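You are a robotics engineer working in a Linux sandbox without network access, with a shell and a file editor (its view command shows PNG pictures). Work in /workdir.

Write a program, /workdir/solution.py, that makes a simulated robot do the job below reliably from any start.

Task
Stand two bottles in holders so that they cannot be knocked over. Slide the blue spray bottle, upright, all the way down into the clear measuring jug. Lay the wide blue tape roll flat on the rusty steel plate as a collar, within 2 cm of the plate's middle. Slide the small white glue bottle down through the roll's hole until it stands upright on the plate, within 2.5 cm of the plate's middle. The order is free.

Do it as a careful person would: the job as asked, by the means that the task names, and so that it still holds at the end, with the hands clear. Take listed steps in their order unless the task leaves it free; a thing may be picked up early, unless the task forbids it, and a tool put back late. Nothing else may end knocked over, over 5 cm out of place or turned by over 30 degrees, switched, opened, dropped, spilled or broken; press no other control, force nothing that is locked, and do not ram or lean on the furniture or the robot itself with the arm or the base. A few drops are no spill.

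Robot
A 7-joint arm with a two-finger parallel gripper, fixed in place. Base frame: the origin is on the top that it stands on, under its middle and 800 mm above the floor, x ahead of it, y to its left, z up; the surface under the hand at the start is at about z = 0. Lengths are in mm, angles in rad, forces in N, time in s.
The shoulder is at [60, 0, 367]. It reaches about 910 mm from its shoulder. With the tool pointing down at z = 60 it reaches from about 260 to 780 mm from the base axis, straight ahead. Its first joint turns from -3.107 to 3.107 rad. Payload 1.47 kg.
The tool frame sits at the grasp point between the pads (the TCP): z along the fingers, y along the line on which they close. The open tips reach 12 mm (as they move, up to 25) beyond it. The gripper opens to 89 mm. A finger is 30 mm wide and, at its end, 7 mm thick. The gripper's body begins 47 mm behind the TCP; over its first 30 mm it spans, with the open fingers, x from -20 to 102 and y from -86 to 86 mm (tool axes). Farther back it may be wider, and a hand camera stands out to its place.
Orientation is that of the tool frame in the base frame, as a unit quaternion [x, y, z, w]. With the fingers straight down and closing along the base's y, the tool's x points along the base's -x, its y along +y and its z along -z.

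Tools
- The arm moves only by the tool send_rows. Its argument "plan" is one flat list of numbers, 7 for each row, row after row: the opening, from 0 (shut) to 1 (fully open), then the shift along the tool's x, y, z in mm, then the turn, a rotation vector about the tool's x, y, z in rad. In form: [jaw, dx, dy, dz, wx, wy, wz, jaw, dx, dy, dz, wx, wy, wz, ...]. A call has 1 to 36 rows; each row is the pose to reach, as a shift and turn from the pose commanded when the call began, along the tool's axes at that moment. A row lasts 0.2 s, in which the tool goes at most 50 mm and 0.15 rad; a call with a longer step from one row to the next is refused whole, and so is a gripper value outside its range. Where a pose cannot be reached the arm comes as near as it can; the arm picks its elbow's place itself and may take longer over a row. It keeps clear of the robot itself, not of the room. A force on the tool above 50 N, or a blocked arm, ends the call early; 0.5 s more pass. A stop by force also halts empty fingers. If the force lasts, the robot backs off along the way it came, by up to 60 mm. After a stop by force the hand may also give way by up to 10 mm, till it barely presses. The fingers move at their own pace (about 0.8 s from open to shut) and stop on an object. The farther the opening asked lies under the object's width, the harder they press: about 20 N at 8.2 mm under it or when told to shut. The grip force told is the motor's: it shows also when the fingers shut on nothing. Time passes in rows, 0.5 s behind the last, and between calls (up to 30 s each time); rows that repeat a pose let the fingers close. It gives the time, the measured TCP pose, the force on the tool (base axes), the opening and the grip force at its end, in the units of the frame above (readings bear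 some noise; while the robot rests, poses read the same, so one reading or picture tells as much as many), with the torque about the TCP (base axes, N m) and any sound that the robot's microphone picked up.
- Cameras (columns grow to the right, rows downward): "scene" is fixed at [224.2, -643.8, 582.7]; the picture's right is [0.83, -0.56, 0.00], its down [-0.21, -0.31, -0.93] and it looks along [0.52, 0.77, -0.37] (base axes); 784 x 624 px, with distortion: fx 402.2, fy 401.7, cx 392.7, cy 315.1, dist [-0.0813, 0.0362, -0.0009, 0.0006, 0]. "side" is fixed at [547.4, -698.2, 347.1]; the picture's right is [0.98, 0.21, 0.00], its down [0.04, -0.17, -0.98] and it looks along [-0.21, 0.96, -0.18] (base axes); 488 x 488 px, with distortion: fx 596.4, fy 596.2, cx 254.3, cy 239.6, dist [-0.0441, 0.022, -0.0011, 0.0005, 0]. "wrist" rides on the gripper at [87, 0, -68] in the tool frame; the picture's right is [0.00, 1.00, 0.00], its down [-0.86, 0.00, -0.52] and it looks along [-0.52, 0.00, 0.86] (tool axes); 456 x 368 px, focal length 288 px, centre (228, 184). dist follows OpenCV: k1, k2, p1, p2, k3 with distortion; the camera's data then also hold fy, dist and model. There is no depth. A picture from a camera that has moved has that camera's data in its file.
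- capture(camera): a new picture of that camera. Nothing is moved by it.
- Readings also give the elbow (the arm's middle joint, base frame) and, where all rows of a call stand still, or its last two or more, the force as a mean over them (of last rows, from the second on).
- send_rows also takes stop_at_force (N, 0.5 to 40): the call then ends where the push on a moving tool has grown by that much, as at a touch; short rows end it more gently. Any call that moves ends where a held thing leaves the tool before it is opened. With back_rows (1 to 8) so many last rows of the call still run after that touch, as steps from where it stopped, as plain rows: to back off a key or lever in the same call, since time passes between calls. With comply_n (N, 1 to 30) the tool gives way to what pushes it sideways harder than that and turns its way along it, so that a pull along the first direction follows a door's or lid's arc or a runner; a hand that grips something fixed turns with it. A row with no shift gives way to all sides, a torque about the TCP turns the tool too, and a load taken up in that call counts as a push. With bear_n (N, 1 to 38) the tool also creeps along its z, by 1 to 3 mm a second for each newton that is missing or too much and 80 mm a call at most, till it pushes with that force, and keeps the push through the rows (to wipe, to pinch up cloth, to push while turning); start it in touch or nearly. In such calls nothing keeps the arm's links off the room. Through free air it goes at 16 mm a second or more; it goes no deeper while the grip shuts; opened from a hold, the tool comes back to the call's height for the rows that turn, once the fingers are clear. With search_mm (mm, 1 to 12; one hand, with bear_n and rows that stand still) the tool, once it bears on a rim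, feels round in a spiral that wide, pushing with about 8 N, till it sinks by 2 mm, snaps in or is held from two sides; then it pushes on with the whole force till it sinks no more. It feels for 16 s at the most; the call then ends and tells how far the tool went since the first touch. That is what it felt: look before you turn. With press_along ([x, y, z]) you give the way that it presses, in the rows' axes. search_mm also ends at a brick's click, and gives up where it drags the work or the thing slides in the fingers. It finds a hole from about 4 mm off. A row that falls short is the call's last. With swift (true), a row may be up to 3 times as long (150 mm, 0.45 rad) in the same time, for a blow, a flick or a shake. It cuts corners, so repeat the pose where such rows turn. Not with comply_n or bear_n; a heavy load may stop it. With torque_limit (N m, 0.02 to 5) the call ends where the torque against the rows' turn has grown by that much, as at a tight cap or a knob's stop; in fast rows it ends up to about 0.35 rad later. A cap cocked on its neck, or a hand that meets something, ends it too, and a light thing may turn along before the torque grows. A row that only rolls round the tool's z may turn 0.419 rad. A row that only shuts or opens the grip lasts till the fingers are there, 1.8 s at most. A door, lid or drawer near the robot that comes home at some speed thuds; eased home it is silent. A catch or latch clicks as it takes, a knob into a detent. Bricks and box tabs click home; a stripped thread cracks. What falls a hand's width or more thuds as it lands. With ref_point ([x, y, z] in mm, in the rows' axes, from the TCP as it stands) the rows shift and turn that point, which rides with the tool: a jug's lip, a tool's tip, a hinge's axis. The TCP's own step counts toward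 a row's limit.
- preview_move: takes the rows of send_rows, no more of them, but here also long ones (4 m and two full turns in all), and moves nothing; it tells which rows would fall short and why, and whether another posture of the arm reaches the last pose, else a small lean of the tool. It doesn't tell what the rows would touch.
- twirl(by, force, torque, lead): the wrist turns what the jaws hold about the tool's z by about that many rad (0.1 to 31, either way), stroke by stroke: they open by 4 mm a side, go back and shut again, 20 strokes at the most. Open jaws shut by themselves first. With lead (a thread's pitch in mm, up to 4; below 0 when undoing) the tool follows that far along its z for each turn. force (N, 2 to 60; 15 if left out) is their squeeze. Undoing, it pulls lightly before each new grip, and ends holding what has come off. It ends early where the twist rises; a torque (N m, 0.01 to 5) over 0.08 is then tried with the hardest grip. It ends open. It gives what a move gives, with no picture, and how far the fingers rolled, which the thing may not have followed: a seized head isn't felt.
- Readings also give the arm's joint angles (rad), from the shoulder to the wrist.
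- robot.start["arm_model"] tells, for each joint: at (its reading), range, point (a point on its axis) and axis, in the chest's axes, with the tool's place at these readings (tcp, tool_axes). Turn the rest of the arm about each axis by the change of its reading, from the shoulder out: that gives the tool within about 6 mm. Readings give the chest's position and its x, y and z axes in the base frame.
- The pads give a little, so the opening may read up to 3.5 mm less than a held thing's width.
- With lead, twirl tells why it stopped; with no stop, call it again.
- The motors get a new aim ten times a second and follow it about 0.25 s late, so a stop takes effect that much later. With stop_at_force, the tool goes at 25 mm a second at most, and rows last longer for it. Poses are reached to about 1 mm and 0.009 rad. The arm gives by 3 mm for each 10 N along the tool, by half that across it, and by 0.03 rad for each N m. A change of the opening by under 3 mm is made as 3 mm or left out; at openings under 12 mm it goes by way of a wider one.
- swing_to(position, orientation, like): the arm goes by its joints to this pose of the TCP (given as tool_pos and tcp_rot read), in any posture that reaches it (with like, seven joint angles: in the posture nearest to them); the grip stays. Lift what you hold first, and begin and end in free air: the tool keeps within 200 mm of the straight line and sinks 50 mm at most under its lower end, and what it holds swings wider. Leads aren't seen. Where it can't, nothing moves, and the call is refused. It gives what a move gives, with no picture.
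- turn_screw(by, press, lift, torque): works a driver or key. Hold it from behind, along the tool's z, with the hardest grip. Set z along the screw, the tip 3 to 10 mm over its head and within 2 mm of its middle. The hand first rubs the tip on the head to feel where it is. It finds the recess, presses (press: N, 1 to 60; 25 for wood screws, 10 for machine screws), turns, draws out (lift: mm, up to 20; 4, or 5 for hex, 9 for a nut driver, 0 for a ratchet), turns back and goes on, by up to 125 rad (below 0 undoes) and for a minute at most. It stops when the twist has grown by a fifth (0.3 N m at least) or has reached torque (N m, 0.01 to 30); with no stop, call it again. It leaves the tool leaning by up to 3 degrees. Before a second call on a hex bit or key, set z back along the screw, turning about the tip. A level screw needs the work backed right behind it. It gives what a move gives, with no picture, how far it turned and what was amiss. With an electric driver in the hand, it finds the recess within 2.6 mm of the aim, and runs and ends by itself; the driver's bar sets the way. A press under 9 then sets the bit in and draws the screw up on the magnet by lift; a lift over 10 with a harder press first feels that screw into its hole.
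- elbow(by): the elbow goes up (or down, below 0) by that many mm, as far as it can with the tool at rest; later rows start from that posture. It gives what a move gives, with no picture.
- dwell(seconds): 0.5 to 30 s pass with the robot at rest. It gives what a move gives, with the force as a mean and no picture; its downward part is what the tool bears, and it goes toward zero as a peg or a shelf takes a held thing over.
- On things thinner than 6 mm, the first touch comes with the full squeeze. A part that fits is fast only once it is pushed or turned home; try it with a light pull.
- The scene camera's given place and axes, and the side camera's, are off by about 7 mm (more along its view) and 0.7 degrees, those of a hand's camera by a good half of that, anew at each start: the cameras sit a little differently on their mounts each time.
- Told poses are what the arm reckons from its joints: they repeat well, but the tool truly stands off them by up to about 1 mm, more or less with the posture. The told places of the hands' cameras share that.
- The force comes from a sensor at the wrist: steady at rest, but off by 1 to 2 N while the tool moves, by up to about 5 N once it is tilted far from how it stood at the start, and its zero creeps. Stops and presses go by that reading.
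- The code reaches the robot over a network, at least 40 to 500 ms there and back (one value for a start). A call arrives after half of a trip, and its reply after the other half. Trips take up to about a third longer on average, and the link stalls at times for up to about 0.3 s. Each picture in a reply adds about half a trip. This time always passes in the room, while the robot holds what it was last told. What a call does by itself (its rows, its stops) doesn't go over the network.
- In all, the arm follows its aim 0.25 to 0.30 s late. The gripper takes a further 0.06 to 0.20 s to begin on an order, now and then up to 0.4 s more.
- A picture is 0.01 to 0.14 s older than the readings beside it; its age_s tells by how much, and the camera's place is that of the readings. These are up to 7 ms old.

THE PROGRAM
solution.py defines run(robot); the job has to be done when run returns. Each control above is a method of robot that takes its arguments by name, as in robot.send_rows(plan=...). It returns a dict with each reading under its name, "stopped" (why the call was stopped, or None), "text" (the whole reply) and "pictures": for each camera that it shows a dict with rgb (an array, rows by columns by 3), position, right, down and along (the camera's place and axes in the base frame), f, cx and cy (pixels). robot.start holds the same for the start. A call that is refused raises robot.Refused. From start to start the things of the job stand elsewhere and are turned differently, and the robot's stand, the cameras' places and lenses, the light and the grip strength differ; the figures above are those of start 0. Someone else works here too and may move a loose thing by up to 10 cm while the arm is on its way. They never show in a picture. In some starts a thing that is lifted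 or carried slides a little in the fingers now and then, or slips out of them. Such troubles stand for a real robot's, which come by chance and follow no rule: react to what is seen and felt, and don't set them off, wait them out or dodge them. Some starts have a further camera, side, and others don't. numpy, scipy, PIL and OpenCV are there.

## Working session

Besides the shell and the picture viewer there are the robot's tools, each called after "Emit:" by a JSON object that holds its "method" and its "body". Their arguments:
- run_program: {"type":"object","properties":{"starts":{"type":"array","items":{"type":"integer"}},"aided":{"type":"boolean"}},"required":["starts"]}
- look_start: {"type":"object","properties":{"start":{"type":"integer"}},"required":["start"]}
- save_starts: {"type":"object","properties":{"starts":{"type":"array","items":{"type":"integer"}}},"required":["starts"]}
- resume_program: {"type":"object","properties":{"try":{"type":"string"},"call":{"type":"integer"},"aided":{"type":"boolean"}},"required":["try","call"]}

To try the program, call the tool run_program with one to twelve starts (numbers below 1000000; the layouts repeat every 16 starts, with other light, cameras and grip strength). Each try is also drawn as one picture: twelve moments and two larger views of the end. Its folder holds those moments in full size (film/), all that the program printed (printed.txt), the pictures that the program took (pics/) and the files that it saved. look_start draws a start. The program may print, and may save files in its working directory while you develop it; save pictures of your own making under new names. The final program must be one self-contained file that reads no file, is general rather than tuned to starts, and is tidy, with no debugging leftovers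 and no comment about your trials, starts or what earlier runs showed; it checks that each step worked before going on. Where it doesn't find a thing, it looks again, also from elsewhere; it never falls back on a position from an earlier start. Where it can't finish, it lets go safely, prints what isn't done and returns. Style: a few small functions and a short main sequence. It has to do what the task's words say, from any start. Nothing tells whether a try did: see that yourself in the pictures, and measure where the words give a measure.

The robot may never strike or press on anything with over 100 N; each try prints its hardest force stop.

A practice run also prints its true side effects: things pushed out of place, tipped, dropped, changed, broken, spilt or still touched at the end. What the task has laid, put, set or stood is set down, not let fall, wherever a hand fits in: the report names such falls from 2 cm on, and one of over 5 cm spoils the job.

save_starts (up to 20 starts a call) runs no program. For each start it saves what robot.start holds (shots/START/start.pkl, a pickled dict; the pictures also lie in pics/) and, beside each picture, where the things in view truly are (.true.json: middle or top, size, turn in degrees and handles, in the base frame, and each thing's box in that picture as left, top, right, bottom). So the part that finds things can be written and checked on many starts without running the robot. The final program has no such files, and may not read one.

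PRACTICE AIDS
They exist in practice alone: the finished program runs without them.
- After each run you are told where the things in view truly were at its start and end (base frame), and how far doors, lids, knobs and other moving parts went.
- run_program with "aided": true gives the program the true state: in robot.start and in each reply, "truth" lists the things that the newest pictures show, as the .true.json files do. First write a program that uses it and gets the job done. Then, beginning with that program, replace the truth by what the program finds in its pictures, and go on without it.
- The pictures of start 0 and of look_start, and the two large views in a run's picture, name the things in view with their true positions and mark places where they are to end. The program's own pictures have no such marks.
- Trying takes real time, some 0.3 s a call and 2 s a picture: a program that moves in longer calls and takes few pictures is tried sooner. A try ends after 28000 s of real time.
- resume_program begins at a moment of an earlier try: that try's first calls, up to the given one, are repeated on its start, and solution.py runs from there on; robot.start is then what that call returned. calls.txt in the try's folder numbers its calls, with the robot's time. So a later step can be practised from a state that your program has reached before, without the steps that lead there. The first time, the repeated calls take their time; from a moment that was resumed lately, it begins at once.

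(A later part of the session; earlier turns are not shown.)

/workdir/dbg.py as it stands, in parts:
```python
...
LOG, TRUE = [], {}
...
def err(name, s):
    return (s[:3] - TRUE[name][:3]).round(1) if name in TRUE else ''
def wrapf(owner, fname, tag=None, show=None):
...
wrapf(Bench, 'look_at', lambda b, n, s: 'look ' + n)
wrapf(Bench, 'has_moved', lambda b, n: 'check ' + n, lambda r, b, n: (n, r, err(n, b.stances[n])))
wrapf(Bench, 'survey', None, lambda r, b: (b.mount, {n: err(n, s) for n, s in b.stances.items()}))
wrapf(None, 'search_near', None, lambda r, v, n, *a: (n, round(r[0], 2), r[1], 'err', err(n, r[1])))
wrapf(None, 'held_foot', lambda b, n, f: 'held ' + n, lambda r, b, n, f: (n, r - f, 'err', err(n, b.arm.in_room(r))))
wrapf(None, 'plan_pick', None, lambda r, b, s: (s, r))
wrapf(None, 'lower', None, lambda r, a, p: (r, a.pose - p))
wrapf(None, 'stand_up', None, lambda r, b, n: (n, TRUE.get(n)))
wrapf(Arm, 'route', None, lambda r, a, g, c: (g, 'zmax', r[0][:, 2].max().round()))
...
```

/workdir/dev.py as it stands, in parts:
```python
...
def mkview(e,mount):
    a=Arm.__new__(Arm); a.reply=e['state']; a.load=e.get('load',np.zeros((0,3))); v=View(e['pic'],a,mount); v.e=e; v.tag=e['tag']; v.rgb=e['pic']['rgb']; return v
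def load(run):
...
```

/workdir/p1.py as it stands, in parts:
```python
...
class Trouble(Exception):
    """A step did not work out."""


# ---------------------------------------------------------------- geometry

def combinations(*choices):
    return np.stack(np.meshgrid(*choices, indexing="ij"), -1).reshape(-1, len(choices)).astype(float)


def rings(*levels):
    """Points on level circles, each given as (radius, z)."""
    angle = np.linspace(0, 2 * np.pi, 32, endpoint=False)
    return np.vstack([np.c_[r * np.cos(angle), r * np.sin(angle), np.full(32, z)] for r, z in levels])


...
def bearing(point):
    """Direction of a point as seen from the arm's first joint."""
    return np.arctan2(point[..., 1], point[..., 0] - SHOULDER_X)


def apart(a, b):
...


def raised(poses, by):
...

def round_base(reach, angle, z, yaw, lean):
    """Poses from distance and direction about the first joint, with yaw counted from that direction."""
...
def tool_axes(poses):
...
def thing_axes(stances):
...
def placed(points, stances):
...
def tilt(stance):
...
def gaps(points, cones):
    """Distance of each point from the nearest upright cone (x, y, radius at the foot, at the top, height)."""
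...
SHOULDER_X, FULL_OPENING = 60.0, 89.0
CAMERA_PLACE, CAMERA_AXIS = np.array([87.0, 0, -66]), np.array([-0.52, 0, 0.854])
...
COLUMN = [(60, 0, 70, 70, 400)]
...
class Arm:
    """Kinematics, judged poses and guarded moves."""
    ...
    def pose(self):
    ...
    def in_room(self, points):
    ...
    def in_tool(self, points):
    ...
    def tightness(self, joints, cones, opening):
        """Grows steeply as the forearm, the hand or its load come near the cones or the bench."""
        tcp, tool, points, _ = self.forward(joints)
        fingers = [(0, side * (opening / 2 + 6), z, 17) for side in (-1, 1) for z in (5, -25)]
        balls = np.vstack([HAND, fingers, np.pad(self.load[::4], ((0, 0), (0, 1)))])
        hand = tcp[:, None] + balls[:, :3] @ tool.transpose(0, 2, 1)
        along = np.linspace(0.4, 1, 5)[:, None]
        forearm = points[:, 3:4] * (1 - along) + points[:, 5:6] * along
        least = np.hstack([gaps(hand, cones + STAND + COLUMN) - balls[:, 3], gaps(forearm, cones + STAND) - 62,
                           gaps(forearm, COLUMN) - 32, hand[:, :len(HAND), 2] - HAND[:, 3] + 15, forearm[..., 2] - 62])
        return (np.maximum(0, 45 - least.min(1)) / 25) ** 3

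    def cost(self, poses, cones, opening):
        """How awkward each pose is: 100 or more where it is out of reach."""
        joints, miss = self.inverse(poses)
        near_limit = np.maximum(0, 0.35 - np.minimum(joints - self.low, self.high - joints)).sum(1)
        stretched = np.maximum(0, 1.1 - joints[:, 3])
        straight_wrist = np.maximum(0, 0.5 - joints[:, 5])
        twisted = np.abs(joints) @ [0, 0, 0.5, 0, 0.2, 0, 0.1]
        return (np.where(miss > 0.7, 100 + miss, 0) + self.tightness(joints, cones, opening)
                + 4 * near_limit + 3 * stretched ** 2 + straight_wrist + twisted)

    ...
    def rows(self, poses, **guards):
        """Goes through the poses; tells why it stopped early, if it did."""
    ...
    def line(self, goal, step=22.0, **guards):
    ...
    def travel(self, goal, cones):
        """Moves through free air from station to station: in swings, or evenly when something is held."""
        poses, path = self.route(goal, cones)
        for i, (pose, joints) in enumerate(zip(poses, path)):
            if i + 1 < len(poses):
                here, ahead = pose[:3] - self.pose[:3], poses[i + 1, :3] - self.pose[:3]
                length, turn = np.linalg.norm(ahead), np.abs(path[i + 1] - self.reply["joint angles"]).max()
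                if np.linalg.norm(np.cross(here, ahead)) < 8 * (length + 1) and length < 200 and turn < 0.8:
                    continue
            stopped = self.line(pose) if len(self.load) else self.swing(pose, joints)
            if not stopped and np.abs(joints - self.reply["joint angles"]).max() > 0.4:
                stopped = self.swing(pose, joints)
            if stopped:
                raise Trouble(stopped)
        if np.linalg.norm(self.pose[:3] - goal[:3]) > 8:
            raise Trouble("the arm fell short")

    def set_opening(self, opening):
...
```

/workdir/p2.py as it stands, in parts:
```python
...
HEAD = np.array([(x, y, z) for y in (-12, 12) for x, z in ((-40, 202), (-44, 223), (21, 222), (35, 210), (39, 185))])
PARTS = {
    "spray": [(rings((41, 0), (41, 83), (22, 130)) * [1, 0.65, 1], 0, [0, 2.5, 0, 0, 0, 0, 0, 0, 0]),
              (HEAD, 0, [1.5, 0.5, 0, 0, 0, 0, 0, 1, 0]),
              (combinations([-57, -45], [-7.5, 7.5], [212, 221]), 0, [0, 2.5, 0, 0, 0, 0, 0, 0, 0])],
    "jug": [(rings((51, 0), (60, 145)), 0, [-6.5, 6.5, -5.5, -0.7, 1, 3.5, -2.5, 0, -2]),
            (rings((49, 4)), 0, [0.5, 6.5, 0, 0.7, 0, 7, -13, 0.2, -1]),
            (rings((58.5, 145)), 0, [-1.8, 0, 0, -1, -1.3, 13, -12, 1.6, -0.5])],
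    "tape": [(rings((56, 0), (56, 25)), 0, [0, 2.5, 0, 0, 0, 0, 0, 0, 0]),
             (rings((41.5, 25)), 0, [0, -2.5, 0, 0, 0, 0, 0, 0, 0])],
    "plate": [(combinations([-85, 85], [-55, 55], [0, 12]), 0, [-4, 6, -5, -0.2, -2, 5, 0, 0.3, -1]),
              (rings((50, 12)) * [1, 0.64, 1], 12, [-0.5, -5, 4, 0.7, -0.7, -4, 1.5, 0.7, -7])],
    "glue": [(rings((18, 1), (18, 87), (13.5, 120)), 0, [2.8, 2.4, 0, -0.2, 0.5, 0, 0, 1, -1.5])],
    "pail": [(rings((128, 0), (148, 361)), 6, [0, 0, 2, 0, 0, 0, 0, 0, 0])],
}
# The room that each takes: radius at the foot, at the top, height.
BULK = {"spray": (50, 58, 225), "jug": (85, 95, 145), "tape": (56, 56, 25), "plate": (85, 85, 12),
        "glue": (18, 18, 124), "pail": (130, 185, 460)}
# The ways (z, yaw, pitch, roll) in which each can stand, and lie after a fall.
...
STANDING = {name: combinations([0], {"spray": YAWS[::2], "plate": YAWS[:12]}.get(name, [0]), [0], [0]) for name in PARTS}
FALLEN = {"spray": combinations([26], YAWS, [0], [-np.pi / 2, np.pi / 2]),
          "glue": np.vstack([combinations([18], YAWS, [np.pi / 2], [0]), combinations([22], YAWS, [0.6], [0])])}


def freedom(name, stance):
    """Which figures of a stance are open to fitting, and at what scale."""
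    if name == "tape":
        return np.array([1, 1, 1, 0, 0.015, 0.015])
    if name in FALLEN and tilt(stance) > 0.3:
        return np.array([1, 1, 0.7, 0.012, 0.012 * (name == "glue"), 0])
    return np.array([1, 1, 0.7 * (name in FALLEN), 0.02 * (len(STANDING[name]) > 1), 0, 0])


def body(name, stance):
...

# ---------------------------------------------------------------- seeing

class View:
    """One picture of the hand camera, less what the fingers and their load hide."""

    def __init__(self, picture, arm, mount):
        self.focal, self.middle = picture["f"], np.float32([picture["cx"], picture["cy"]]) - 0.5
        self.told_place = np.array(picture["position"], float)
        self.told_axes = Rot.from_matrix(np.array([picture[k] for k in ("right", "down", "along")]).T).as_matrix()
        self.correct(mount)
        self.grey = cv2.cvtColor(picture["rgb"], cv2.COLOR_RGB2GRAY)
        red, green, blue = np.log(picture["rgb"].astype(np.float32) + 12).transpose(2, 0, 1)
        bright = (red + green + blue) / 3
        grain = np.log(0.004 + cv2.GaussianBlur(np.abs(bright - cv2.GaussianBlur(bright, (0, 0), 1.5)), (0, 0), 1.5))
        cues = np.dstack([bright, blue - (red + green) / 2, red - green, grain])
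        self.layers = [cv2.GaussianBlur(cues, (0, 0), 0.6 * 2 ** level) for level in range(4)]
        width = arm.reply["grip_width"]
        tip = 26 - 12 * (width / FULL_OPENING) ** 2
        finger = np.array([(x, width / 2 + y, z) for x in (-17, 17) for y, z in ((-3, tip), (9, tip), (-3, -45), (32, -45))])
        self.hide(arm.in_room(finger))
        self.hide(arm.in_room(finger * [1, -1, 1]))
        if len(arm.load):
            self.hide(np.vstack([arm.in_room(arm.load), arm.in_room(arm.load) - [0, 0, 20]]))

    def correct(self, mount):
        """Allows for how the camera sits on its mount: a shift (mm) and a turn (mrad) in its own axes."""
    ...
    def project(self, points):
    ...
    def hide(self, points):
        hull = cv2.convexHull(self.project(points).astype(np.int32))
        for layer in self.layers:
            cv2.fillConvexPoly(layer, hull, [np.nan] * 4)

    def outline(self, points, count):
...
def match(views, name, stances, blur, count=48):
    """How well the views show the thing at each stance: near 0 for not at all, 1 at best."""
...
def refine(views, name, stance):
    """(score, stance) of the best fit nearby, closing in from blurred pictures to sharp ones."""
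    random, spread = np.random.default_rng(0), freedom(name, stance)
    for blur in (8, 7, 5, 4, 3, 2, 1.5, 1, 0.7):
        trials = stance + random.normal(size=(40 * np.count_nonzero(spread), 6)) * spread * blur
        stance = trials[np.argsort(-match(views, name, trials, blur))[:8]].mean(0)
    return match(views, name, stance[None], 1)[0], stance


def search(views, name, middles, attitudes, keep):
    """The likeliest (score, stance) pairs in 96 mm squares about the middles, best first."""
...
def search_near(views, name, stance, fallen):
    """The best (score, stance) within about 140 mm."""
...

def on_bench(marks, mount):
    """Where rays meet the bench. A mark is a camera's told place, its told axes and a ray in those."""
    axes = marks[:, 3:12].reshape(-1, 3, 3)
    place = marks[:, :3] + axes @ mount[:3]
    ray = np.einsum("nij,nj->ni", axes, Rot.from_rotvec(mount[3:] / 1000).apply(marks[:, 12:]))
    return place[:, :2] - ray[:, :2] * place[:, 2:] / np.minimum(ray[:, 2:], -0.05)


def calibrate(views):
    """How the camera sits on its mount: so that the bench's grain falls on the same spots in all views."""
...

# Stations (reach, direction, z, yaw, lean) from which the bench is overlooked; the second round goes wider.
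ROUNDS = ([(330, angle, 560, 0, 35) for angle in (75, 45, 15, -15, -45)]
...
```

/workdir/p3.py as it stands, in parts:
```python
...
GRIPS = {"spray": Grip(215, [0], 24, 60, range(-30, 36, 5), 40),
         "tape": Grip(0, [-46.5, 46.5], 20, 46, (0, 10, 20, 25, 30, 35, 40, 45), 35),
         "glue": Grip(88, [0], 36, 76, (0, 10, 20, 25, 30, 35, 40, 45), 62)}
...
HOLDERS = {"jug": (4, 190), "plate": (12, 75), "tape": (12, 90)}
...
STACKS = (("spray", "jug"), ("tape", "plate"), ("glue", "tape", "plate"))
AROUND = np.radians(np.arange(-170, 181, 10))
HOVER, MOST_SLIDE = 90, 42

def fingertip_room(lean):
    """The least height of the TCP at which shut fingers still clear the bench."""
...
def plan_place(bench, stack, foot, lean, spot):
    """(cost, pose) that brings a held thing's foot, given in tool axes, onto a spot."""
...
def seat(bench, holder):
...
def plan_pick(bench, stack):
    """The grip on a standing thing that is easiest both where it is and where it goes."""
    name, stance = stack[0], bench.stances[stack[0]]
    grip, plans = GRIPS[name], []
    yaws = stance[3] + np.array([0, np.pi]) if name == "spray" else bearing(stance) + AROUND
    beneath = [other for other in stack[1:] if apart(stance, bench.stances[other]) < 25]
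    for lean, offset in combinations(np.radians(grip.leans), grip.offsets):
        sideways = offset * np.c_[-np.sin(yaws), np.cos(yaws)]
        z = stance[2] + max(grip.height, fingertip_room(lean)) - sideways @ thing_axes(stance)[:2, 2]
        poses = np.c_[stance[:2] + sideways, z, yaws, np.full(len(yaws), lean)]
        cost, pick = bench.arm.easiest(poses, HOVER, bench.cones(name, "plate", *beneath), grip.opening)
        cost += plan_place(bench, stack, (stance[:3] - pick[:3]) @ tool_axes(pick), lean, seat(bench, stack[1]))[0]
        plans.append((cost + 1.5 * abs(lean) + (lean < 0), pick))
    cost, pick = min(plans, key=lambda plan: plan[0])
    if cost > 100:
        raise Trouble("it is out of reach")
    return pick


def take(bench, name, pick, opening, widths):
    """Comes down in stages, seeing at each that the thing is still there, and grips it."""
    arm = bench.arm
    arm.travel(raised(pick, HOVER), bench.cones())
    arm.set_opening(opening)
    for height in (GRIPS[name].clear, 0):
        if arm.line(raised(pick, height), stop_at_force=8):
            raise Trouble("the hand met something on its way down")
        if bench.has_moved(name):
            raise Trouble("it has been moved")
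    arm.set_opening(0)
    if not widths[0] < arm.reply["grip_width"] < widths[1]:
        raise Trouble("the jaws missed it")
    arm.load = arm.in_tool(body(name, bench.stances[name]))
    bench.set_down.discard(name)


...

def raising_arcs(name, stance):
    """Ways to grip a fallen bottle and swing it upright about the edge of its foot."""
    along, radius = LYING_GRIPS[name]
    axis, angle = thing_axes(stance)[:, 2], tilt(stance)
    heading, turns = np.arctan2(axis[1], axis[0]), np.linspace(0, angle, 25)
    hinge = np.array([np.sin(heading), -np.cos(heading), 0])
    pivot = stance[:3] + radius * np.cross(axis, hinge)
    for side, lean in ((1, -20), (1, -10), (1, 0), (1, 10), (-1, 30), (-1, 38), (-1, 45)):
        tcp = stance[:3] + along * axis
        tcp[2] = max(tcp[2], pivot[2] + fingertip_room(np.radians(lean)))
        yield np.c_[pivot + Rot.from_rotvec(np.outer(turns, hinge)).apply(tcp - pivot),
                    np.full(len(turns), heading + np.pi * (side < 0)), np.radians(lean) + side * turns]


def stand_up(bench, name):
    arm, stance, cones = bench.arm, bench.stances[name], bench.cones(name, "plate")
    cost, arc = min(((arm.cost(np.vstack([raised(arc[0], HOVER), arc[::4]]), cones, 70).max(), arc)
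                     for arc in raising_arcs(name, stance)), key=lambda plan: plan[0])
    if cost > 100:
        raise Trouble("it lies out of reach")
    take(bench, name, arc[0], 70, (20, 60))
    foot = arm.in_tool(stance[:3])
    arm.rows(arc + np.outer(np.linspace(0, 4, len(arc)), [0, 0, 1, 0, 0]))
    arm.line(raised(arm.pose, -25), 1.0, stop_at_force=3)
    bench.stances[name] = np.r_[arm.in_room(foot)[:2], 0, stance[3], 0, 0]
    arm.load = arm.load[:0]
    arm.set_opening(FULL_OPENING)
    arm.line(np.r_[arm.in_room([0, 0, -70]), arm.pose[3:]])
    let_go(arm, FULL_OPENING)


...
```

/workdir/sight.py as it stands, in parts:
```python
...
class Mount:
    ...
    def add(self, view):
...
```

View /workdir/v/a.png

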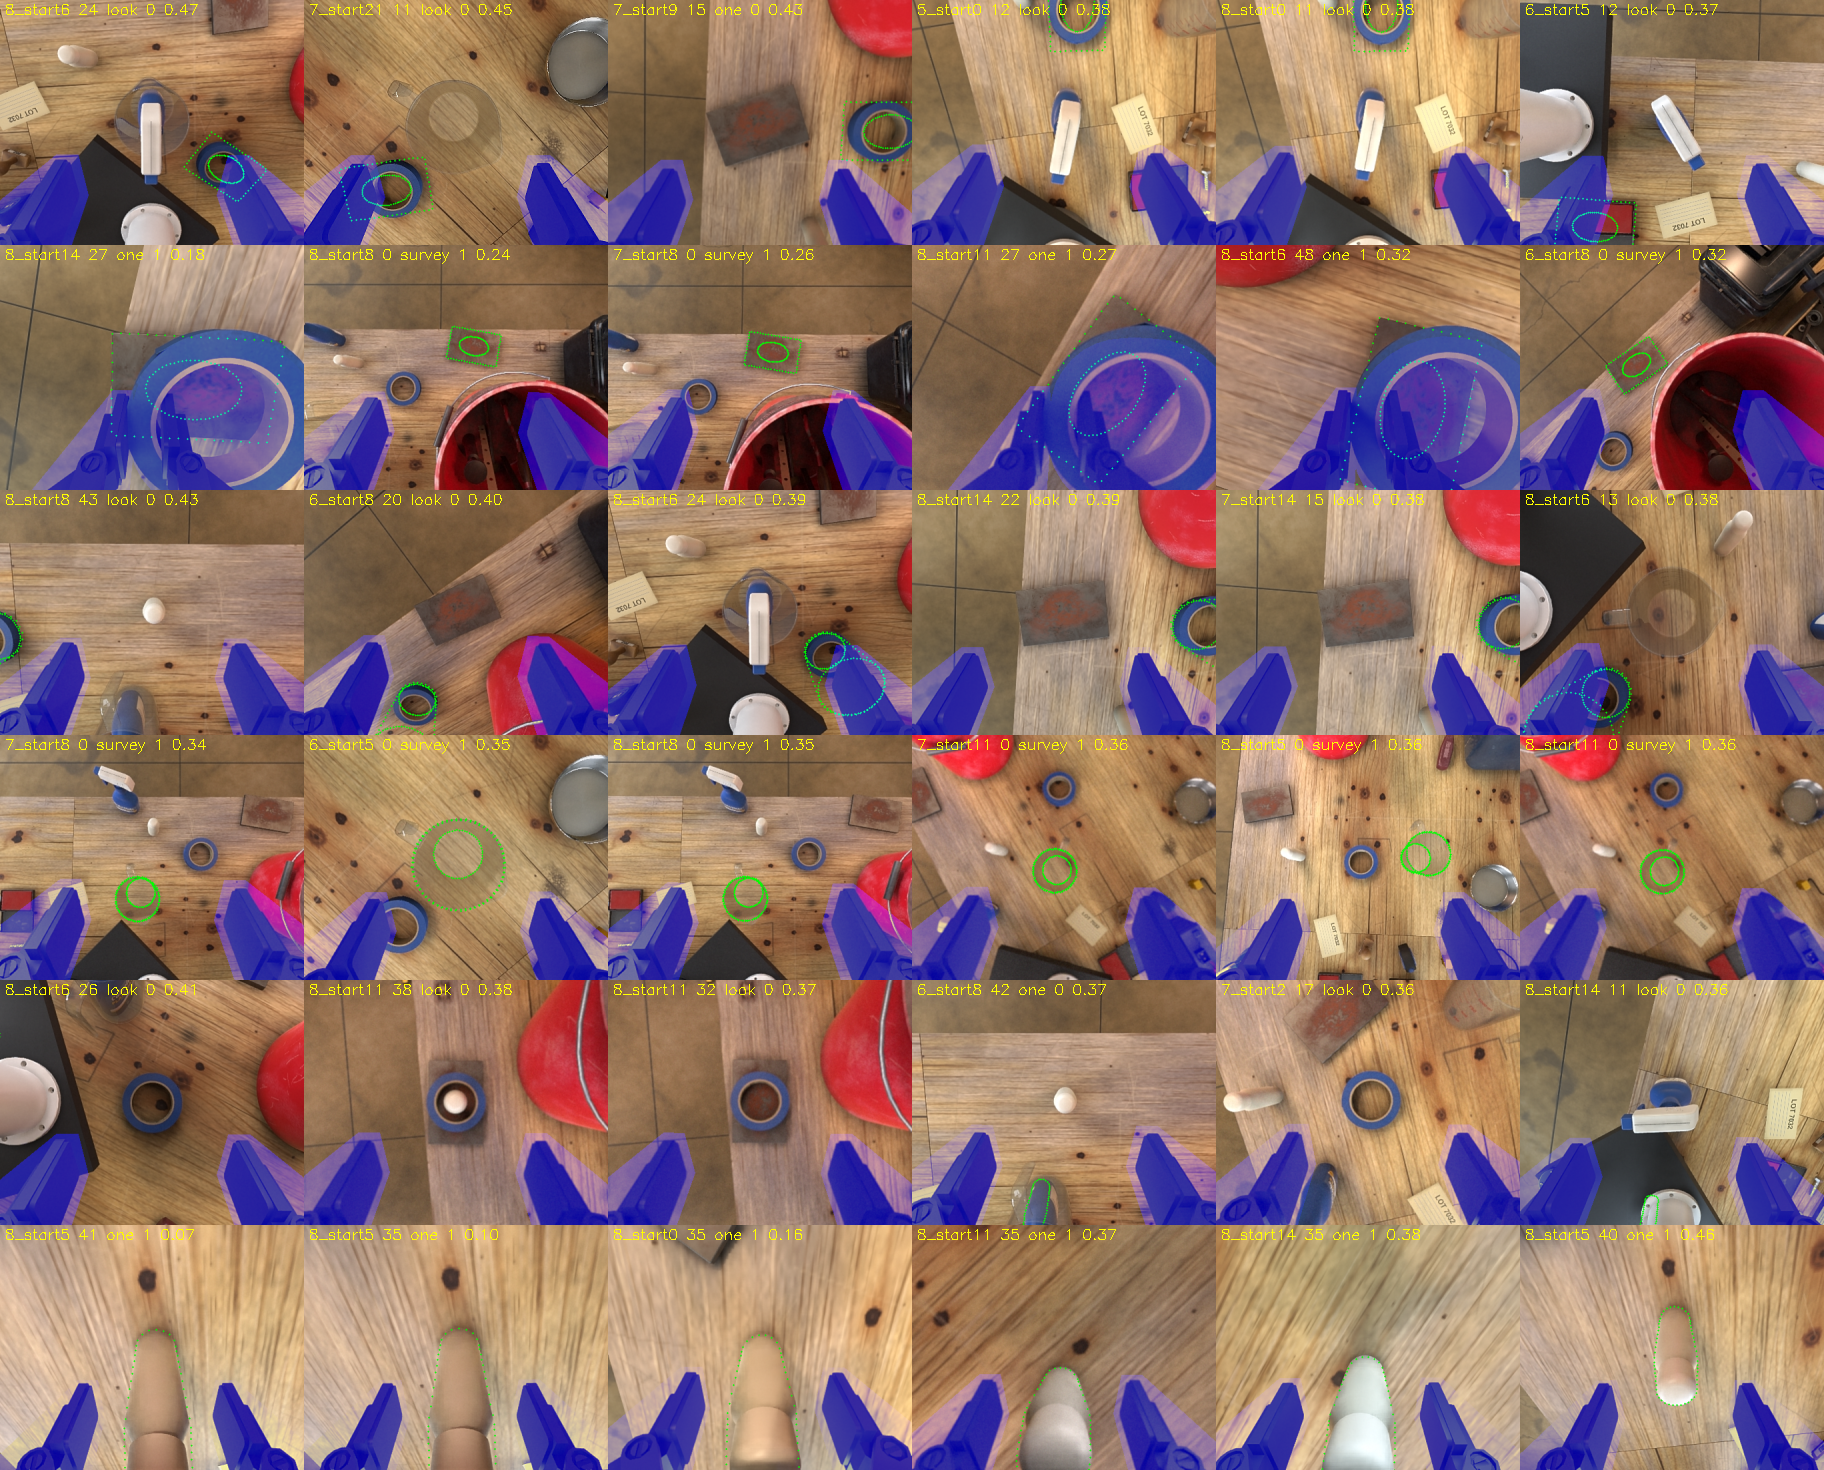

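```bash
cd /workdir && grep -B2 -h "left the tool" runs/*/dbg.txt runs/*/printed.txt runs/*/calls.txt 2>/dev/null | cut -c1-220 | head -50; grep -l "left the tool\|slip" runs/*/*.txt; ls runs/008_start6; grep -c REFUSED runs/008*/dbg.txt; grep -h -B2 -A1 REFUSED runs/008_start6/dbg.txt | cut -c1-200 | head -30
```

```text
      send_rows t=111.7 [498.6, 360.0, 288.3] q=[ 0.7  0.4  0.   1.7 -0.   1.1 -0.6] F=[0.0, -0.2, -5.4] w=24.1  
route [16] 0.2s [244.85 163.42 405.36   0.73  -0.  ] zmax 445.0
      send_rows t=114.0 [395.8, 287.7, 370.7] q=[ 0.7 -0.1  0.   2.  -0.   1.2 -0.3] F=[0.3, -0.2, -0.4] w=0.0 stopped in row 8: the held thing left the tool; the commanded pose is now the measured one thud
--
   swing t=180.5 at [ 681.   -148.4   327.5     0.49    0.  ] err [ -51.9 -238.6  230.5] [0.253 0.001] q=[-0.26  0.61  0.04  1.18 -0.02  1.35 -0.72] F=[0.6, 0.3, -0.9] T=[-0.01, 0.1, -0.01] w=20.4 28.2 dq=0.04  
   swing t=181.9 at [728.4   27.8  327.8    0.31   0.01] err [ -4.5 -62.4 230.8] [0.069 0.005] q=[ 0.02  0.77  0.04  0.93 -0.04  1.44 -0.25] F=[0.4, 0.4, 0.0] T=[-0.06, 0.08, -0.01] w=13.2 1.5 dq=0.05  {'heard': 'thud'}
   swing t=182.6 at [728.4   27.9  326.7    0.31   0.  ] err [ -4.5 -62.3 229.7] [0.065 0.002] q=[ 0.02  0.78  0.04  0.92 -0.03  1.44 -0.25] F=[0.7, 0.3, -0.4] T=[-0.05, 0.11, -0.01] w=0.0 22.6 dq=0.14 STOP the held thin
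TROUBLE the held thing left the tool; the commanded pose is now the measured one t: 182.6
--
chest position: [0.0, -0.1, 367.0]
chest axes: [[1.0, 0.0, 0.0], [0.0, 1.0, 0.0], [0.0, 0.0, 1.0]]
stopped: the held thing left the tool; the commanded pose is now the measured one
--
   route [0. 0.] gap 38.0 miss 0.0
   swing t=62.3 at [498.1  359.3  399.4    1.24  -0.  ] err [252.9 196.3  -0.6] [ 0.52  -0.001] q=[ 0.66  0.32  0.03  1.43 -0.    1.4  -0.55] F=[0.1, 0.0, -5.5] T=[0.0, 0.0, -0.01] w=24.1 28.5 dq=0.03  
   swing t=64.0 at [361.3  257.2  405.9    0.96   0.01] err [116.1  94.2   5.9] [0.239 0.006] q=[ 0.66 -0.29  0.04  2.11  0.01  1.31 -0.26] F=[-0.3, -0.2, 0.0] T=[0.03, -0.05, 0.01] w=0.0 20.7 dq=0.05 STOP the held thing
TROUBLE the held thing left the tool; the commanded pose is now the measured one t: 64.0
--
chest axes: [[1.0, 0.0, 0.0], [0.0, 1.0, 0.0], [0.0, 0.0, 1.0]]
heard: thud
stopped: the held thing left the tool; the commanded pose is now the measured one
runs/006_start5/printed.txt
runs/006_start6/printed.txt
runs/008_start6/dbg.txt
runs/008_start6/printed.txt
calls.txt
dbg.txt
film
film.png
log.pkl
mount.npy
pics
printed.txt
solution.py
runs/008_start0/dbg.txt:0
runs/008_start11/dbg.txt:0
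runs/008_start14/dbg.txt:0
runs/008_start5/dbg.txt:0
runs/008_start6/dbg.txt:19
runs/008_start8/dbg.txt:2
route [26] 0.1s [ 272.56 -154.93  349.59   -1.34    0.14] zmax 452.0
      swing_to t=184.1 [245.0, -109.4, 430.2] q=[-0.8 -1.  -0.2  2.5  0.3  1.6 -1.6] F=[0.4, 0.0, 0.2] w=88.7  
      REFUSED swing_to it found no way there; nothing moved
      send_rows t=186.4 [253.8, -120.5, 407.6] q=[-0.7 -1.2 -0.1  2.7  0.2  1.4 -0.9] F=[0.5, 0.5, 0.4] w=88.7  
--
      swing_to t=268.9 [257.0, -100.6, 461.7] q=[-0.2 -1.   0.2  2.5 -0.4  1.6  1.5] F=[0.2, 0.2, 0.4] w=88.4  
      swing_to t=270.2 [261.2, -107.6, 472.5] q=[-0.3 -1.2  0.2  2.6 -0.4  1.4  1.1] F=[0.5, 0.7, 0.6] w=88.4  
      REFUSED swing_to it found no way there; nothing moved
      send_rows t=271.7 [261.4, -113.2, 484.6] q=[-0.2 -1.3  0.1  2.6 -0.4  1.4  0.9] F=[0.8, 0.4, 0.7] w=88.4  
      REFUSED swing_to it found no way there; nothing moved
      send_rows t=273.4 [261.1, -118.6, 495.7] q=[-0.  -1.4 -0.1  2.6 -0.4  1.4  0.6] F=[1.0, 0.6, 0.7] w=88.4  
      REFUSED swing_to it found no way there; nothing moved
      send_rows t=274.3 [260.2, -117.7, 495.7] q=[-0.  -1.4 -0.1  2.6 -0.4  1.4  0.6] F=[1.0, 0.6, 0.6] w=88.4  
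      REFUSED swing_to it found no way there; nothing moved
      send_rows t=275.7 [256.8, -120.3, 505.8] q=[ 0.1 -1.5 -0.2  2.6 -0.5  1.4  0.3] F=[0.7, 0.8, 0.8] w=88.4  
      REFUSED swing_to it found no way there; nothing moved
      send_rows t=276.6 [256.8, -120.1, 507.2] q=[ 0.1 -1.5 -0.2  2.6 -0.5  1.4  0.3] F=[0.8, 0.7, 0.9] w=88.4  
      REFUSED swing_to it found no way there; nothing moved
      send_rows t=278.0 [249.5, -122.6, 518.0] q=[ 0.2 -1.5 -0.3  2.5 -0.4  1.4  0.1] F=[0.9, 0.6, 1.0] w=88.4  
      REFUSED swing_to it found no way there; nothing moved
      send_rows t=278.9 [250.7, -121.8, 516.9] q=[ 0.2 -1.5 -0.3  2.5 -0.4  1.4  0.1] F=[0.8, 0.6, 1.0] w=88.4  
      REFUSED swing_to it found no way there; nothing moved
      send_rows t=280.3 [240.5, -121.2, 529.6] q=[ 0.4 -1.6 -0.4  2.4 -0.4  1.5 -0.1] F=[0.8, 0.6, 0.8] w=88.4  
      REFUSED swing_to it found no way there; nothing moved
      send_rows t=281.2 [242.2, -121.2, 529.4] q=[ 0.4 -1.6 -0.4  2.4 -0.4  1.5 -0.1] F=[0.8, 0.5, 1.1] w=88.4  
--
      swing_to t=333.6 [256.8, -101.0, 462.4] q=[-0.2 -1.   0.2  2.5 -0.4  1.6  1.5] F=[0.2, 0.2, 0.3] w=88.7  
      swing_to t=334.9 [260.9, -107.5, 472.9] q=[-0.3 -1.2  0.2  2.6 -0.4  1.4  1.1] F=[0.5, 0.5, 0.5] w=88.7  
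      REFUSED swing_to it found no way there; nothing moved
      send_rows t=336.5 [261.7, -113.9, 484.2] q=[-0.2 -1.3  0.1  2.6 -0.4  1.4  0.9] F=[0.6, 0.7, 0.5] w=88.7  
```

```bash
cd /workdir && mkdir -p old/v8 && cp p1.py p2.py p3.py dbg.py old/v8/ && python - <<'EOF'
import re
def sub(f,a,b):
    s=open(f).read(); assert s.count(a)==1,(f,a,s.count(a)); open(f,'w').write(s.replace(a,b))
# ---- p1
sub('p1.py','''        """Grows steeply as the forearm, the hand or its load come near the cones or the bench."""''',
'''        """Grows steeply as the forearm, the hand or its load come near the cones or the bench, or the arm leans back."""''')
sub('p1.py','''        return (np.maximum(0, 45 - least.min(1)) / 25) ** 3
''','''        return (np.maximum(0, 45 - least.min(1)) / 25) ** 3 + 10 * np.maximum(0, -0.7 - joints[:, 1]) ** 2
''')
sub('p1.py','''        twisted = np.abs(joints) @ [0, 0, 0.5, 0, 0.2, 0, 0.1]
''','''        twisted = np.abs(joints) @ [0, 0, 0.5, 0, 0.2, 0, 0.1] + 0.1 * np.abs(joints[:, 6] - self.reply["joint angles"][6])
''')
sub('p1.py','''        """Moves through free air from station to station: in swings, or evenly when something is held."""''',
'''        """Moves through free air, in swings or evenly when something is held; tells why it stopped early, if it did."""''')
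sub('p1.py','''            if stopped:
                raise Trouble(stopped)
        if np.linalg.norm(self.pose[:3] - goal[:3]) > 8:
            raise Trouble("the arm fell short")
''','''            if stopped:
                return stopped
        return "the arm fell short" if np.linalg.norm(self.pose[:3] - goal[:3]) > 8 else None
''')
sub('p1.py','''    """A step did not work out."""
''','''    """A step did not work out."""


def expect_no(trouble):
    if trouble:
        raise Trouble(trouble)
''')
# ---- p2
s=open('p2.py').read()
a=s.index('PARTS = {'); b=s.index('# The room that each takes')
s=s[:a]+'''PARTS = {
    "pail": [(rings((128, 0), (148, 361)), 6, [0, 0, 2, 0, 0, 0, 0, 0, 0])],
    "tape": [(rings((56, 0), (56, 25)), 0, [0, 2.5, 0, 0, 0, 0, 0, 0, 0]),
             (rings((41.5, 25)), 0, [0, -2.5, 0, 0, 0, 0, 0, 0, 0])],
    "spray": [(rings((41, 0), (41, 83), (22, 130)) * [1, 0.65, 1], 0, [0, 2.5, 0, 0, 0, 0, 0, 0, 0]),
              (HEAD, 0, [1.5, 0.5, 0, 0, 0, 0, 0, 1, 0]),
              (combinations([-57, -45], [-7.5, 7.5], [212, 221]), 0, [0, 2.5, 0, 0, 0, 0, 0, 0, 0])],
    "glue": [(rings((18, 1), (18, 87), (13.5, 120)), 0, [2.8, 2.4, 0, -0.2, 0.5, 0, 0, 1, -1.5])],
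    "plate": [(combinations([-85, 85], [-55, 55], [0, 12]), 0, [-4, 6, -5, -0.2, -2, 5, 0, 0.3, -1]),
              (rings((50, 12)) * [1, 0.64, 1], 12, [-0.5, -5, 4, 0.7, -0.7, -4, 1.5, 0.7, -7])],
    "jug": [(rings((51, 0), (60, 145)), 0, [-6.5, 6.5, -5.5, -0.7, 1, 3.5, -2.5, 0, -2]),
            (rings((49, 4)), 0, [0.5, 6.5, 0, 0.7, 0, 7, -13, 0.2, -1]),
            (rings((58.5, 145)), 0, [-1.8, 0, 0, -1, -1.3, 13, -12, 1.6, -0.5])],
}
# These are masked where others are sought, which they might hide or be taken for.
STRIKING = ("pail", "tape", "spray", "glue")
'''+s[b:]
a=s.index('# Stations (reach, direction')
s=s[:a]+'''# Stations (reach, direction, z, yaw, lean) from which the bench is overlooked: at first, and when a thing is missing.
FIRST_ROUND = ([(330, angle, 560, 0, 35) for angle in (75, 45, 15, -15, -45)]
               + [(530, angle, 550, yaw, 36) for angle, yaw in ((-38, 40), (-15, -40), (5, 40), (30, -40), (45, 40), (70, -40))])
SECOND_ROUND = ([(380, angle, 570, 0, 30) for angle in (85, 55, 25, -5, -35, -65)]
                + [(520, angle, 580, 0, 44) for angle in (-35, -10, 15, 40, 65)])
LIKELY, SURE = 0.15, 0.35


class Bench:
    """Where the things are, as last seen."""

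    def __init__(self, arm):
        self.arm, self.mount = arm, np.zeros(6)
        self.stances, self.runners_up, self.set_down = {}, {}, set()

    def cones(self, *without):
        cones = []
        for name, stance in self.stances.items():
            foot, top, height = BULK[name]
            x, y, z = placed(np.array([[0, 0, height / 2]]), stance)[0]
            sprawl = height / 2 * np.sin(tilt(stance))
            if name not in without:
                cones.append((x, y, foot + sprawl, top + sprawl, max(body(name, stance)[:, 2].max(), z + height / 2 - sprawl)))
        return cones

    def capture(self):
        return View(self.arm.robot.capture(camera="wrist")["pictures"]["wrist"], self.arm, self.mount)

    def view_from(self, pose):
        self.arm.travel(pose, self.cones())
        return self.capture()

    def overlook(self, stations):
        return [self.view_from(round_base(reach, np.radians(angle), z, np.radians(yaw), np.radians(lean))[0])
                for reach, angle, z, yaw, lean in stations]

    def masked(self, views, *spared):
        for name, stance in self.stances.items():
            for view in views if name in STRIKING and name not in spared else ():
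                view.hide(body(name, stance))
        return views

    def survey(self):
        """Overlooks the bench, calibrates the camera and notes the likeliest places of each thing."""
        self.arm.line(raised(self.arm.pose, max(0, 540 - self.arm.pose[2])), 30)
        views = self.overlook(FIRST_ROUND)
        self.mount = calibrate(views)
        for view in views:
            view.correct(self.mount)
        for name in PARTS:
            found = search_all(self.masked(views), name, STANDING[name])
            if found:
                self.stances[name], *self.runners_up[name] = found

    def look_at(self, name, stance):
        """Two close views from above, from different sides."""
        middle = placed(np.array([[0, 0, BULK[name][2] * 0.6]]), stance)[0]
        yaw, lean, distance = combinations(bearing(middle) + np.radians(np.arange(-90, 91, 15)),
                                           np.radians(np.arange(0, 66, 8)), [310, 370, 450]).T
        poses = np.c_[np.zeros((len(yaw), 3)), yaw, lean]
        sight = tool_axes(poses) @ CAMERA_AXIS
        poses[:, :3] = middle - sight * distance[:, None] - tool_axes(poses) @ CAMERA_PLACE
        sight_lines = middle - sight[:, None] * np.arange(80, 450, 40)[:, None]
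        hidden = np.maximum(0, 40 - gaps(sight_lines, self.cones(name) + COLUMN).min(1))
        cost = (self.arm.cost(poses, self.cones(), FULL_OPENING) + 6 * (1 + sight[:, 2]) + distance / 100
                + np.maximum(0, 290 - poses[:, 2]) / 30 + hidden / 40)
        views = []
        for _ in range(2):
            best = cost.argmin()
            if cost[best] < 20:
                views.append(self.view_from(poses[best]))
            cost += 20 * (sight @ sight[best] > np.cos(0.35))
        return views

    def guesses(self, stack):
        """Places to look for the stack's top thing: where it last was, then what the rounds over the bench turn up."""
        name = stack[0]
        if name in self.stances:
            yield self.stances[name]
        yield from self.runners_up.get(name, [])
        attitudes = np.vstack([STANDING[name], FALLEN.get(name, np.zeros((0, 4)))])
        yield from search_all(self.masked(self.overlook(SECOND_ROUND), *stack), name, attitudes)

    def locate(self, stack):
        """Finds things afresh, the uppermost first; views are shared by things that stand together."""
        views, aim = [], None
        for level, name in enumerate(stack):
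            for guess in self.guesses(stack[level:]):
                if not views or apart(guess, aim) > 40:
                    views, aim = self.look_at(name, guess), guess
                score, stance = search_near(self.masked(views, *stack[level:]), name, guess, fallen=True)
                if score > SURE:
                    self.stances[name], self.runners_up[name] = stance, []
                    break
                views = []
            else:
                raise Trouble(f"the {name} is nowhere to be seen")

    def has_moved(self, stack):
        """Takes a picture from where the hand is, and notes it if that shows the stack's top thing elsewhere."""
        name, view, load = stack[0], self.capture(), self.arm.in_room(self.arm.load)
        view.hide(np.vstack([load, load - [0, 0, 20]]))
        stance = search_near(self.masked([view], *stack), name, self.stances[name], fallen=False)[1]
        there, here = (match([view], name, s[None], 4)[0] for s in (stance, self.stances[name]))
        moved = there > max(SURE, 2 * here)
        if moved:
            self.stances[name] = stance
        return moved
'''
open('p2.py','w').write(s)
sub('p2.py','''"""One picture of the hand camera, less what the fingers and their load hide."""''','''"""One picture of the hand camera, less what the fingers hide."""''')
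sub('p2.py','''        if len(arm.load):
            self.hide(np.vstack([arm.in_room(arm.load), arm.in_room(arm.load) - [0, 0, 20]]))
''','')
sub('p2.py','''        hull = cv2.convexHull(self.project(points).astype(np.int32))
        for layer in self.layers:
            cv2.fillConvexPoly(layer, hull, [np.nan] * 4)
''','''        pixels = self.project(points[(points - self.place) @ self.axes[:, 2] > 20]).astype(np.int32)
        for layer in self.layers if len(pixels) else ():
            cv2.fillConvexPoly(layer, cv2.convexHull(pixels), [np.nan] * 4)
''')
sub('p2.py','''* spread * blur
''','''* spread * blur
        trials[:, 2] = np.maximum(trials[:, 2], 0)
''')
sub('p2.py','''def on_bench(marks''','''def search_all(views, name, attitudes):
    """The three likeliest stances anywhere within reach, best first."""
    middles, found = combinations(*[np.arange(-960, 1060, 96)] * 2), []
    reach = np.hypot(middles[:, 0] - SHOULDER_X, middles[:, 1])
    middles = middles[(reach > 100) & (reach < 980) & (np.abs(bearing(middles)) < 2)]
    for score, stance in search(views, name, middles, attitudes, 10):
        if score > LIKELY and all(apart(stance, other) > 60 for other in found):
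            found.append(stance)
    return found[:3]


def on_bench(marks''')
sub('p2.py','LIKELY, SURE = 0.15, 0.35\n','')
sub('p2.py','''class View:''','''LIKELY, SURE = 0.15, 0.35  # scores of a fit that is worth a closer look, and of one that is believed


class View:''')
sub('p2.py','''- seeing

LIKELY''','''- seeing

LIKELY''')
# ---- p3
sub('p3.py','''        z = stance[2] + max(grip.height, fingertip_room(lean)) - sideways @ thing_axes(stance)[:2, 2]
        poses = np.c_[stance[:2] + sideways, z, yaws, np.full(len(yaws), lean)]
''','''        z = stance[2] + max(grip.height, fingertip_room(lean))
        poses = np.c_[stance[:2] + sideways, np.full(len(yaws), z), yaws, np.full(len(yaws), lean)]
''')
s=open('p3.py').read()
a=s.index('def take('); b=s.index('def raising_arcs')
s=s[:a]+'''def take(bench, stack, pick, opening, widths):
    """Comes down in stages, seeing at each that the thing is still there, and grips it."""
    arm, name = bench.arm, stack[0]
    expect_no(arm.travel(raised(pick, HOVER), bench.cones()))
    arm.set_opening(opening)
    for height in (GRIPS[name].clear, 0):
        if arm.line(raised(pick, height), stop_at_force=8):
            if arm.pose[2] > pick[2] + 10:
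                raise Trouble("the hand met something on its way down")
            arm.line(raised(arm.pose, 4))
        if bench.has_moved(stack):
            raise Trouble("it has been moved")
    arm.set_opening(0)
    if not widths[0] < arm.reply["grip_width"] < widths[1]:
        raise Trouble("the jaws missed it")
    arm.load = arm.in_tool(body(name, bench.stances[name]))
    bench.set_down.discard(name)


def lower(arm, place):
    """Lowers the held thing till it bears; tells whether that was at the right height, allowing for a slide."""
    arm.line(raised(place, 8), stop_at_force=5)
    if arm.pose[2] > place[2] + MOST_SLIDE:
        return False
    return bool(arm.line(raised(place, -10), 1.0, stop_at_force=3))


def let_go(arm, opening):
    arm.load = arm.load[:0]
    arm.set_opening(opening)
    arm.line(raised(arm.pose, HOVER))
    arm.set_opening(FULL_OPENING)


def foot_of_held_roll(bench, foot):
    """The roll, taken by its wall, shifts in the grip: measures its foot anew, in tool axes."""
    expected = bench.arm.in_room(foot)
    score, stance = refine([bench.capture()], "tape", np.r_[expected, 0, 0, 0])
    return bench.arm.in_tool(np.r_[stance[:2], expected[2]]) if score > SURE else foot


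def deliver(bench, stack, foot):
    """Brings the held thing over its holder and lowers it there."""
    arm, (name, holder) = bench.arm, stack[:2]
    rise = HOLDERS[holder][1] - HOLDERS[holder][0]
    for _ in range(3):
        cost, place = plan_place(bench, stack, foot, arm.pose[4], seat(bench, holder))
        if cost > 100 or not is_stacked(bench, stack[1:]):
            break
        expect_no(arm.travel(raised(place, rise), bench.cones(name)))
        if name == "tape":
            foot = foot_of_held_roll(bench, foot)
            place[:3] = seat(bench, holder) - tool_axes(place) @ foot
        if bench.has_moved(stack[1:]):
            continue
        if lower(arm, place) and not (holder == "tape" and bench.has_moved(stack[1:])):
            return
        arm.line(raised(place, rise))
    raise Trouble(f"it could not be set down at the {holder}")


def carry(bench, stack):
    """Moves a standing thing to its holder, or else back to where it stood."""
    arm, (name, holder) = bench.arm, stack[:2]
    grip, stance, pick = GRIPS[name], bench.stances[name], plan_pick(bench, stack)
    take(bench, stack, pick, grip.opening, (grip.width - 7, grip.width + 7))
    foot, floor = arm.in_tool(stance[:3]), 0
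    above = raised(pick, HOLDERS[holder][1] if apart(stance, bench.stances[holder]) < 150 else LIFT)
    try:
        arm.line(above, 12)
        deliver(bench, stack, foot)
        bench.set_down.add(name)
        floor = HOLDERS[holder][0]
    except Trouble:
        if len(arm.load):
            arm.travel(above, bench.cones(name))
            lower(arm, np.r_[arm.pose[:2], pick[2:]])
        raise
    finally:
        bench.stances[name] = np.r_[arm.in_room(foot)[:2], floor, stance[3] + arm.pose[3] - pick[3], 0, 0]


'''+s[b:]
a=s.index('def stand_up(')
s=s[:a]+'''def stand_up(bench, stack):
    arm, name = bench.arm, stack[0]
    stance, cones = bench.stances[name], bench.cones(*stack[:1], "plate")
    cost, arc = min(((arm.cost(np.vstack([raised(arc[0], HOVER), arc[::4]]), cones, 70).max(), arc)
                     for arc in raising_arcs(name, stance)), key=lambda plan: plan[0])
    if cost > 100:
        raise Trouble("it lies out of reach")
    take(bench, stack, arc[0], 70, (20, 60))
    foot = arm.in_tool(stance[:3])
    arm.rows(arc + np.outer(np.linspace(0, 4, len(arc)), [0, 0, 1, 0, 0]))
    arm.line(raised(arm.pose, -25), 1.0, stop_at_force=3)
    bench.stances[name] = np.r_[arm.in_room(foot)[:2], 0, stance[3], 0, 0]
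    arm.load = arm.load[:0]
    arm.set_opening(FULL_OPENING)
    arm.line(np.r_[arm.in_room([0, 0, -70]), arm.pose[3:]])


def is_stacked(bench, stack):
    """Whether the first thing was set down and is seen upright in the middle of all beneath it."""
    if len(stack) == 1:
        return True
    stance = bench.stances[stack[0]]
    return (stack[0] in bench.set_down and tilt(stance) < TOPPLED and is_stacked(bench, stack[1:])
            and all(apart(stance, bench.stances[other]) < 15 for other in stack[1:]))


def build(bench, stack):
    """Looks, and takes the step that is needed, until the stack is seen to stand."""
    name = stack[0]
    for _ in range(8):
        bench.locate(stack)
        if is_stacked(bench, stack):
            return
        if name in FALLEN and tilt(bench.stances[name]) > TOPPLED:
            step = stand_up
        elif is_stacked(bench, stack[1:]):
            step = carry
        else:
            build(bench, stack[1:])
            continue
        try:
            step(bench, stack)
        except Trouble as trouble:
            print(f"{name}: {trouble}")
        let_go(bench.arm, GRIPS[name].opening)
    raise Trouble("too many attempts")


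def run(robot):
    bench, undone = Bench(Arm(robot)), {}
    bench.survey()
    for stack in STACKS + STACKS[:1]:
        try:
            build(bench, stack)
            undone.pop(stack, None)
        except Trouble as trouble:
            undone[stack] = f"Not done: {stack[0]} to {stack[1]} ({trouble})"
    print("\\n".join(undone.values()) or "Done.")
'''
open('p3.py','w').write(s)
sub('p3.py','HOVER, MOST_SLIDE = 90, 42','HOVER, LIFT, MOST_SLIDE = 90, 75, 42')
sub('p2.py','''    if name in FALLEN and tilt(stance) > 0.3:''','''    if name in FALLEN and tilt(stance) > TOPPLED:''')
sub('p2.py','''[0.6], [0])])}
''','''[0.6], [0])])}
TOPPLED = 0.3
''')
sub('dbg.py','''lambda b, n: 'check ' + n, lambda r, b, n: (n, r, err(n, b.stances[n])))''','''lambda b, n: 'check ' + n[0], lambda r, b, n: (n[0], r, err(n[0], b.stances[n[0]])))''')
sub('dbg.py','''wrapf(None, 'held_foot', lambda b, n, f: 'held ' + n, lambda r, b, n, f: (n, r - f, 'err', err(n, b.arm.in_room(r))))''','''wrapf(None, 'foot_of_held_roll', lambda b, f: 'held tape', lambda r, b, f: (r - f, 'err', err('tape', b.arm.in_room(r))))''')
sub('dbg.py','''(n, TRUE.get(n)))''','''(n, TRUE.get(n[0])))''')
sub('dev.py','''v=View(e['pic'],a,mount);''','''v=View(e['pic'],a,mount); ld=a.in_room(a.load); e['tag'].startswith('held') or v.hide(np.vstack([ld,ld-[0,0,20]]));''')
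EOF
grep -h -A14 '"name": "spray bottle trigger"' shots/0/*scene*.true.json shots/0/pics/*scene*.true.json 2>/dev/null | tr -d ' \n' | cut -c1-1500; ls shots/0 | head
```

```text
{"time_s":0.0,"things":[{"name":"spraybottle","centre":[315.0,193.0,112.0],"size":[99.0,52.0,225.0],"yaw":27.0,"tilt":0,"foot_top_z":[0.0,225.0],"box":[173,334,235,437]},{"name":"measuringjug","centre":[614.0,112.0,73.0],"size":[173.0,120.0,145.0],"yaw":-85.0,"tilt":0,"foot_top_z":[0.0,145.0],"handles":[[622.0,32.0,80.0]],"box":[316,339,371,413]},{"name":"maskingtape","centre":[486.0,291.0,13.0],"size":[112.0,112.0,25.0],"yaw":-53.0,"tilt":0,"foot_top_z":[0.0,25.0],"box":[250,368,295,399]},{"name":"steelplate","centre":[542.0,542.0,6.0],"size":[170.0,110.0,12.0],"yaw":-170.0,"tilt":0,"foot_top_z":[0.0,12.0],"box":[232,330,296,360]},{"name":"gluebottle","centre":[443.0,392.0,62.0],"size":[36.0,36.0,124.0],"yaw":155.0,"tilt":0,"foot_top_z":[0.0,124.0],"box":[235,334,253,378]},{"name":"spraybottletrigger","centre":[287.0,179.0,180.0],"handles":[[281.0,176.0,175.0]],"moves":"turns","axis":[0.45,-0.89,0.0],"pivot":[291.0,181.0,203.0],"now":-0.0,"shut_open":[0.0,20.0],"box":[183,355,192,376]},{"name":"lotcard","centre":[385.0,39.0,1.0],"size":[127.0,76.0,2.0],"yaw":-118.0,"tilt":0,"foot_top_z":[0.0,2.0],"box":[240,434,290,481]},{"name":"rubberstamp","centre":[453.0,-71.0,39.0],"size":[62.0,32.0,78.0],"yaw":-157.0,"tilt":0,"foot_top_z":[0.0,78.0],"handles":[[453.0,-71.0,61.0]],"box":[302,443,335,488]},{"name":"inkpad","centre":[297.0,-113.0,8.0],"size":[110.0,144.0,16.0],"yaw":-135.0,"tilt":0,"foot_top_z":[0.0,16.0],"box":[183,490,299,567]}]}
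pics
start.pkl
```

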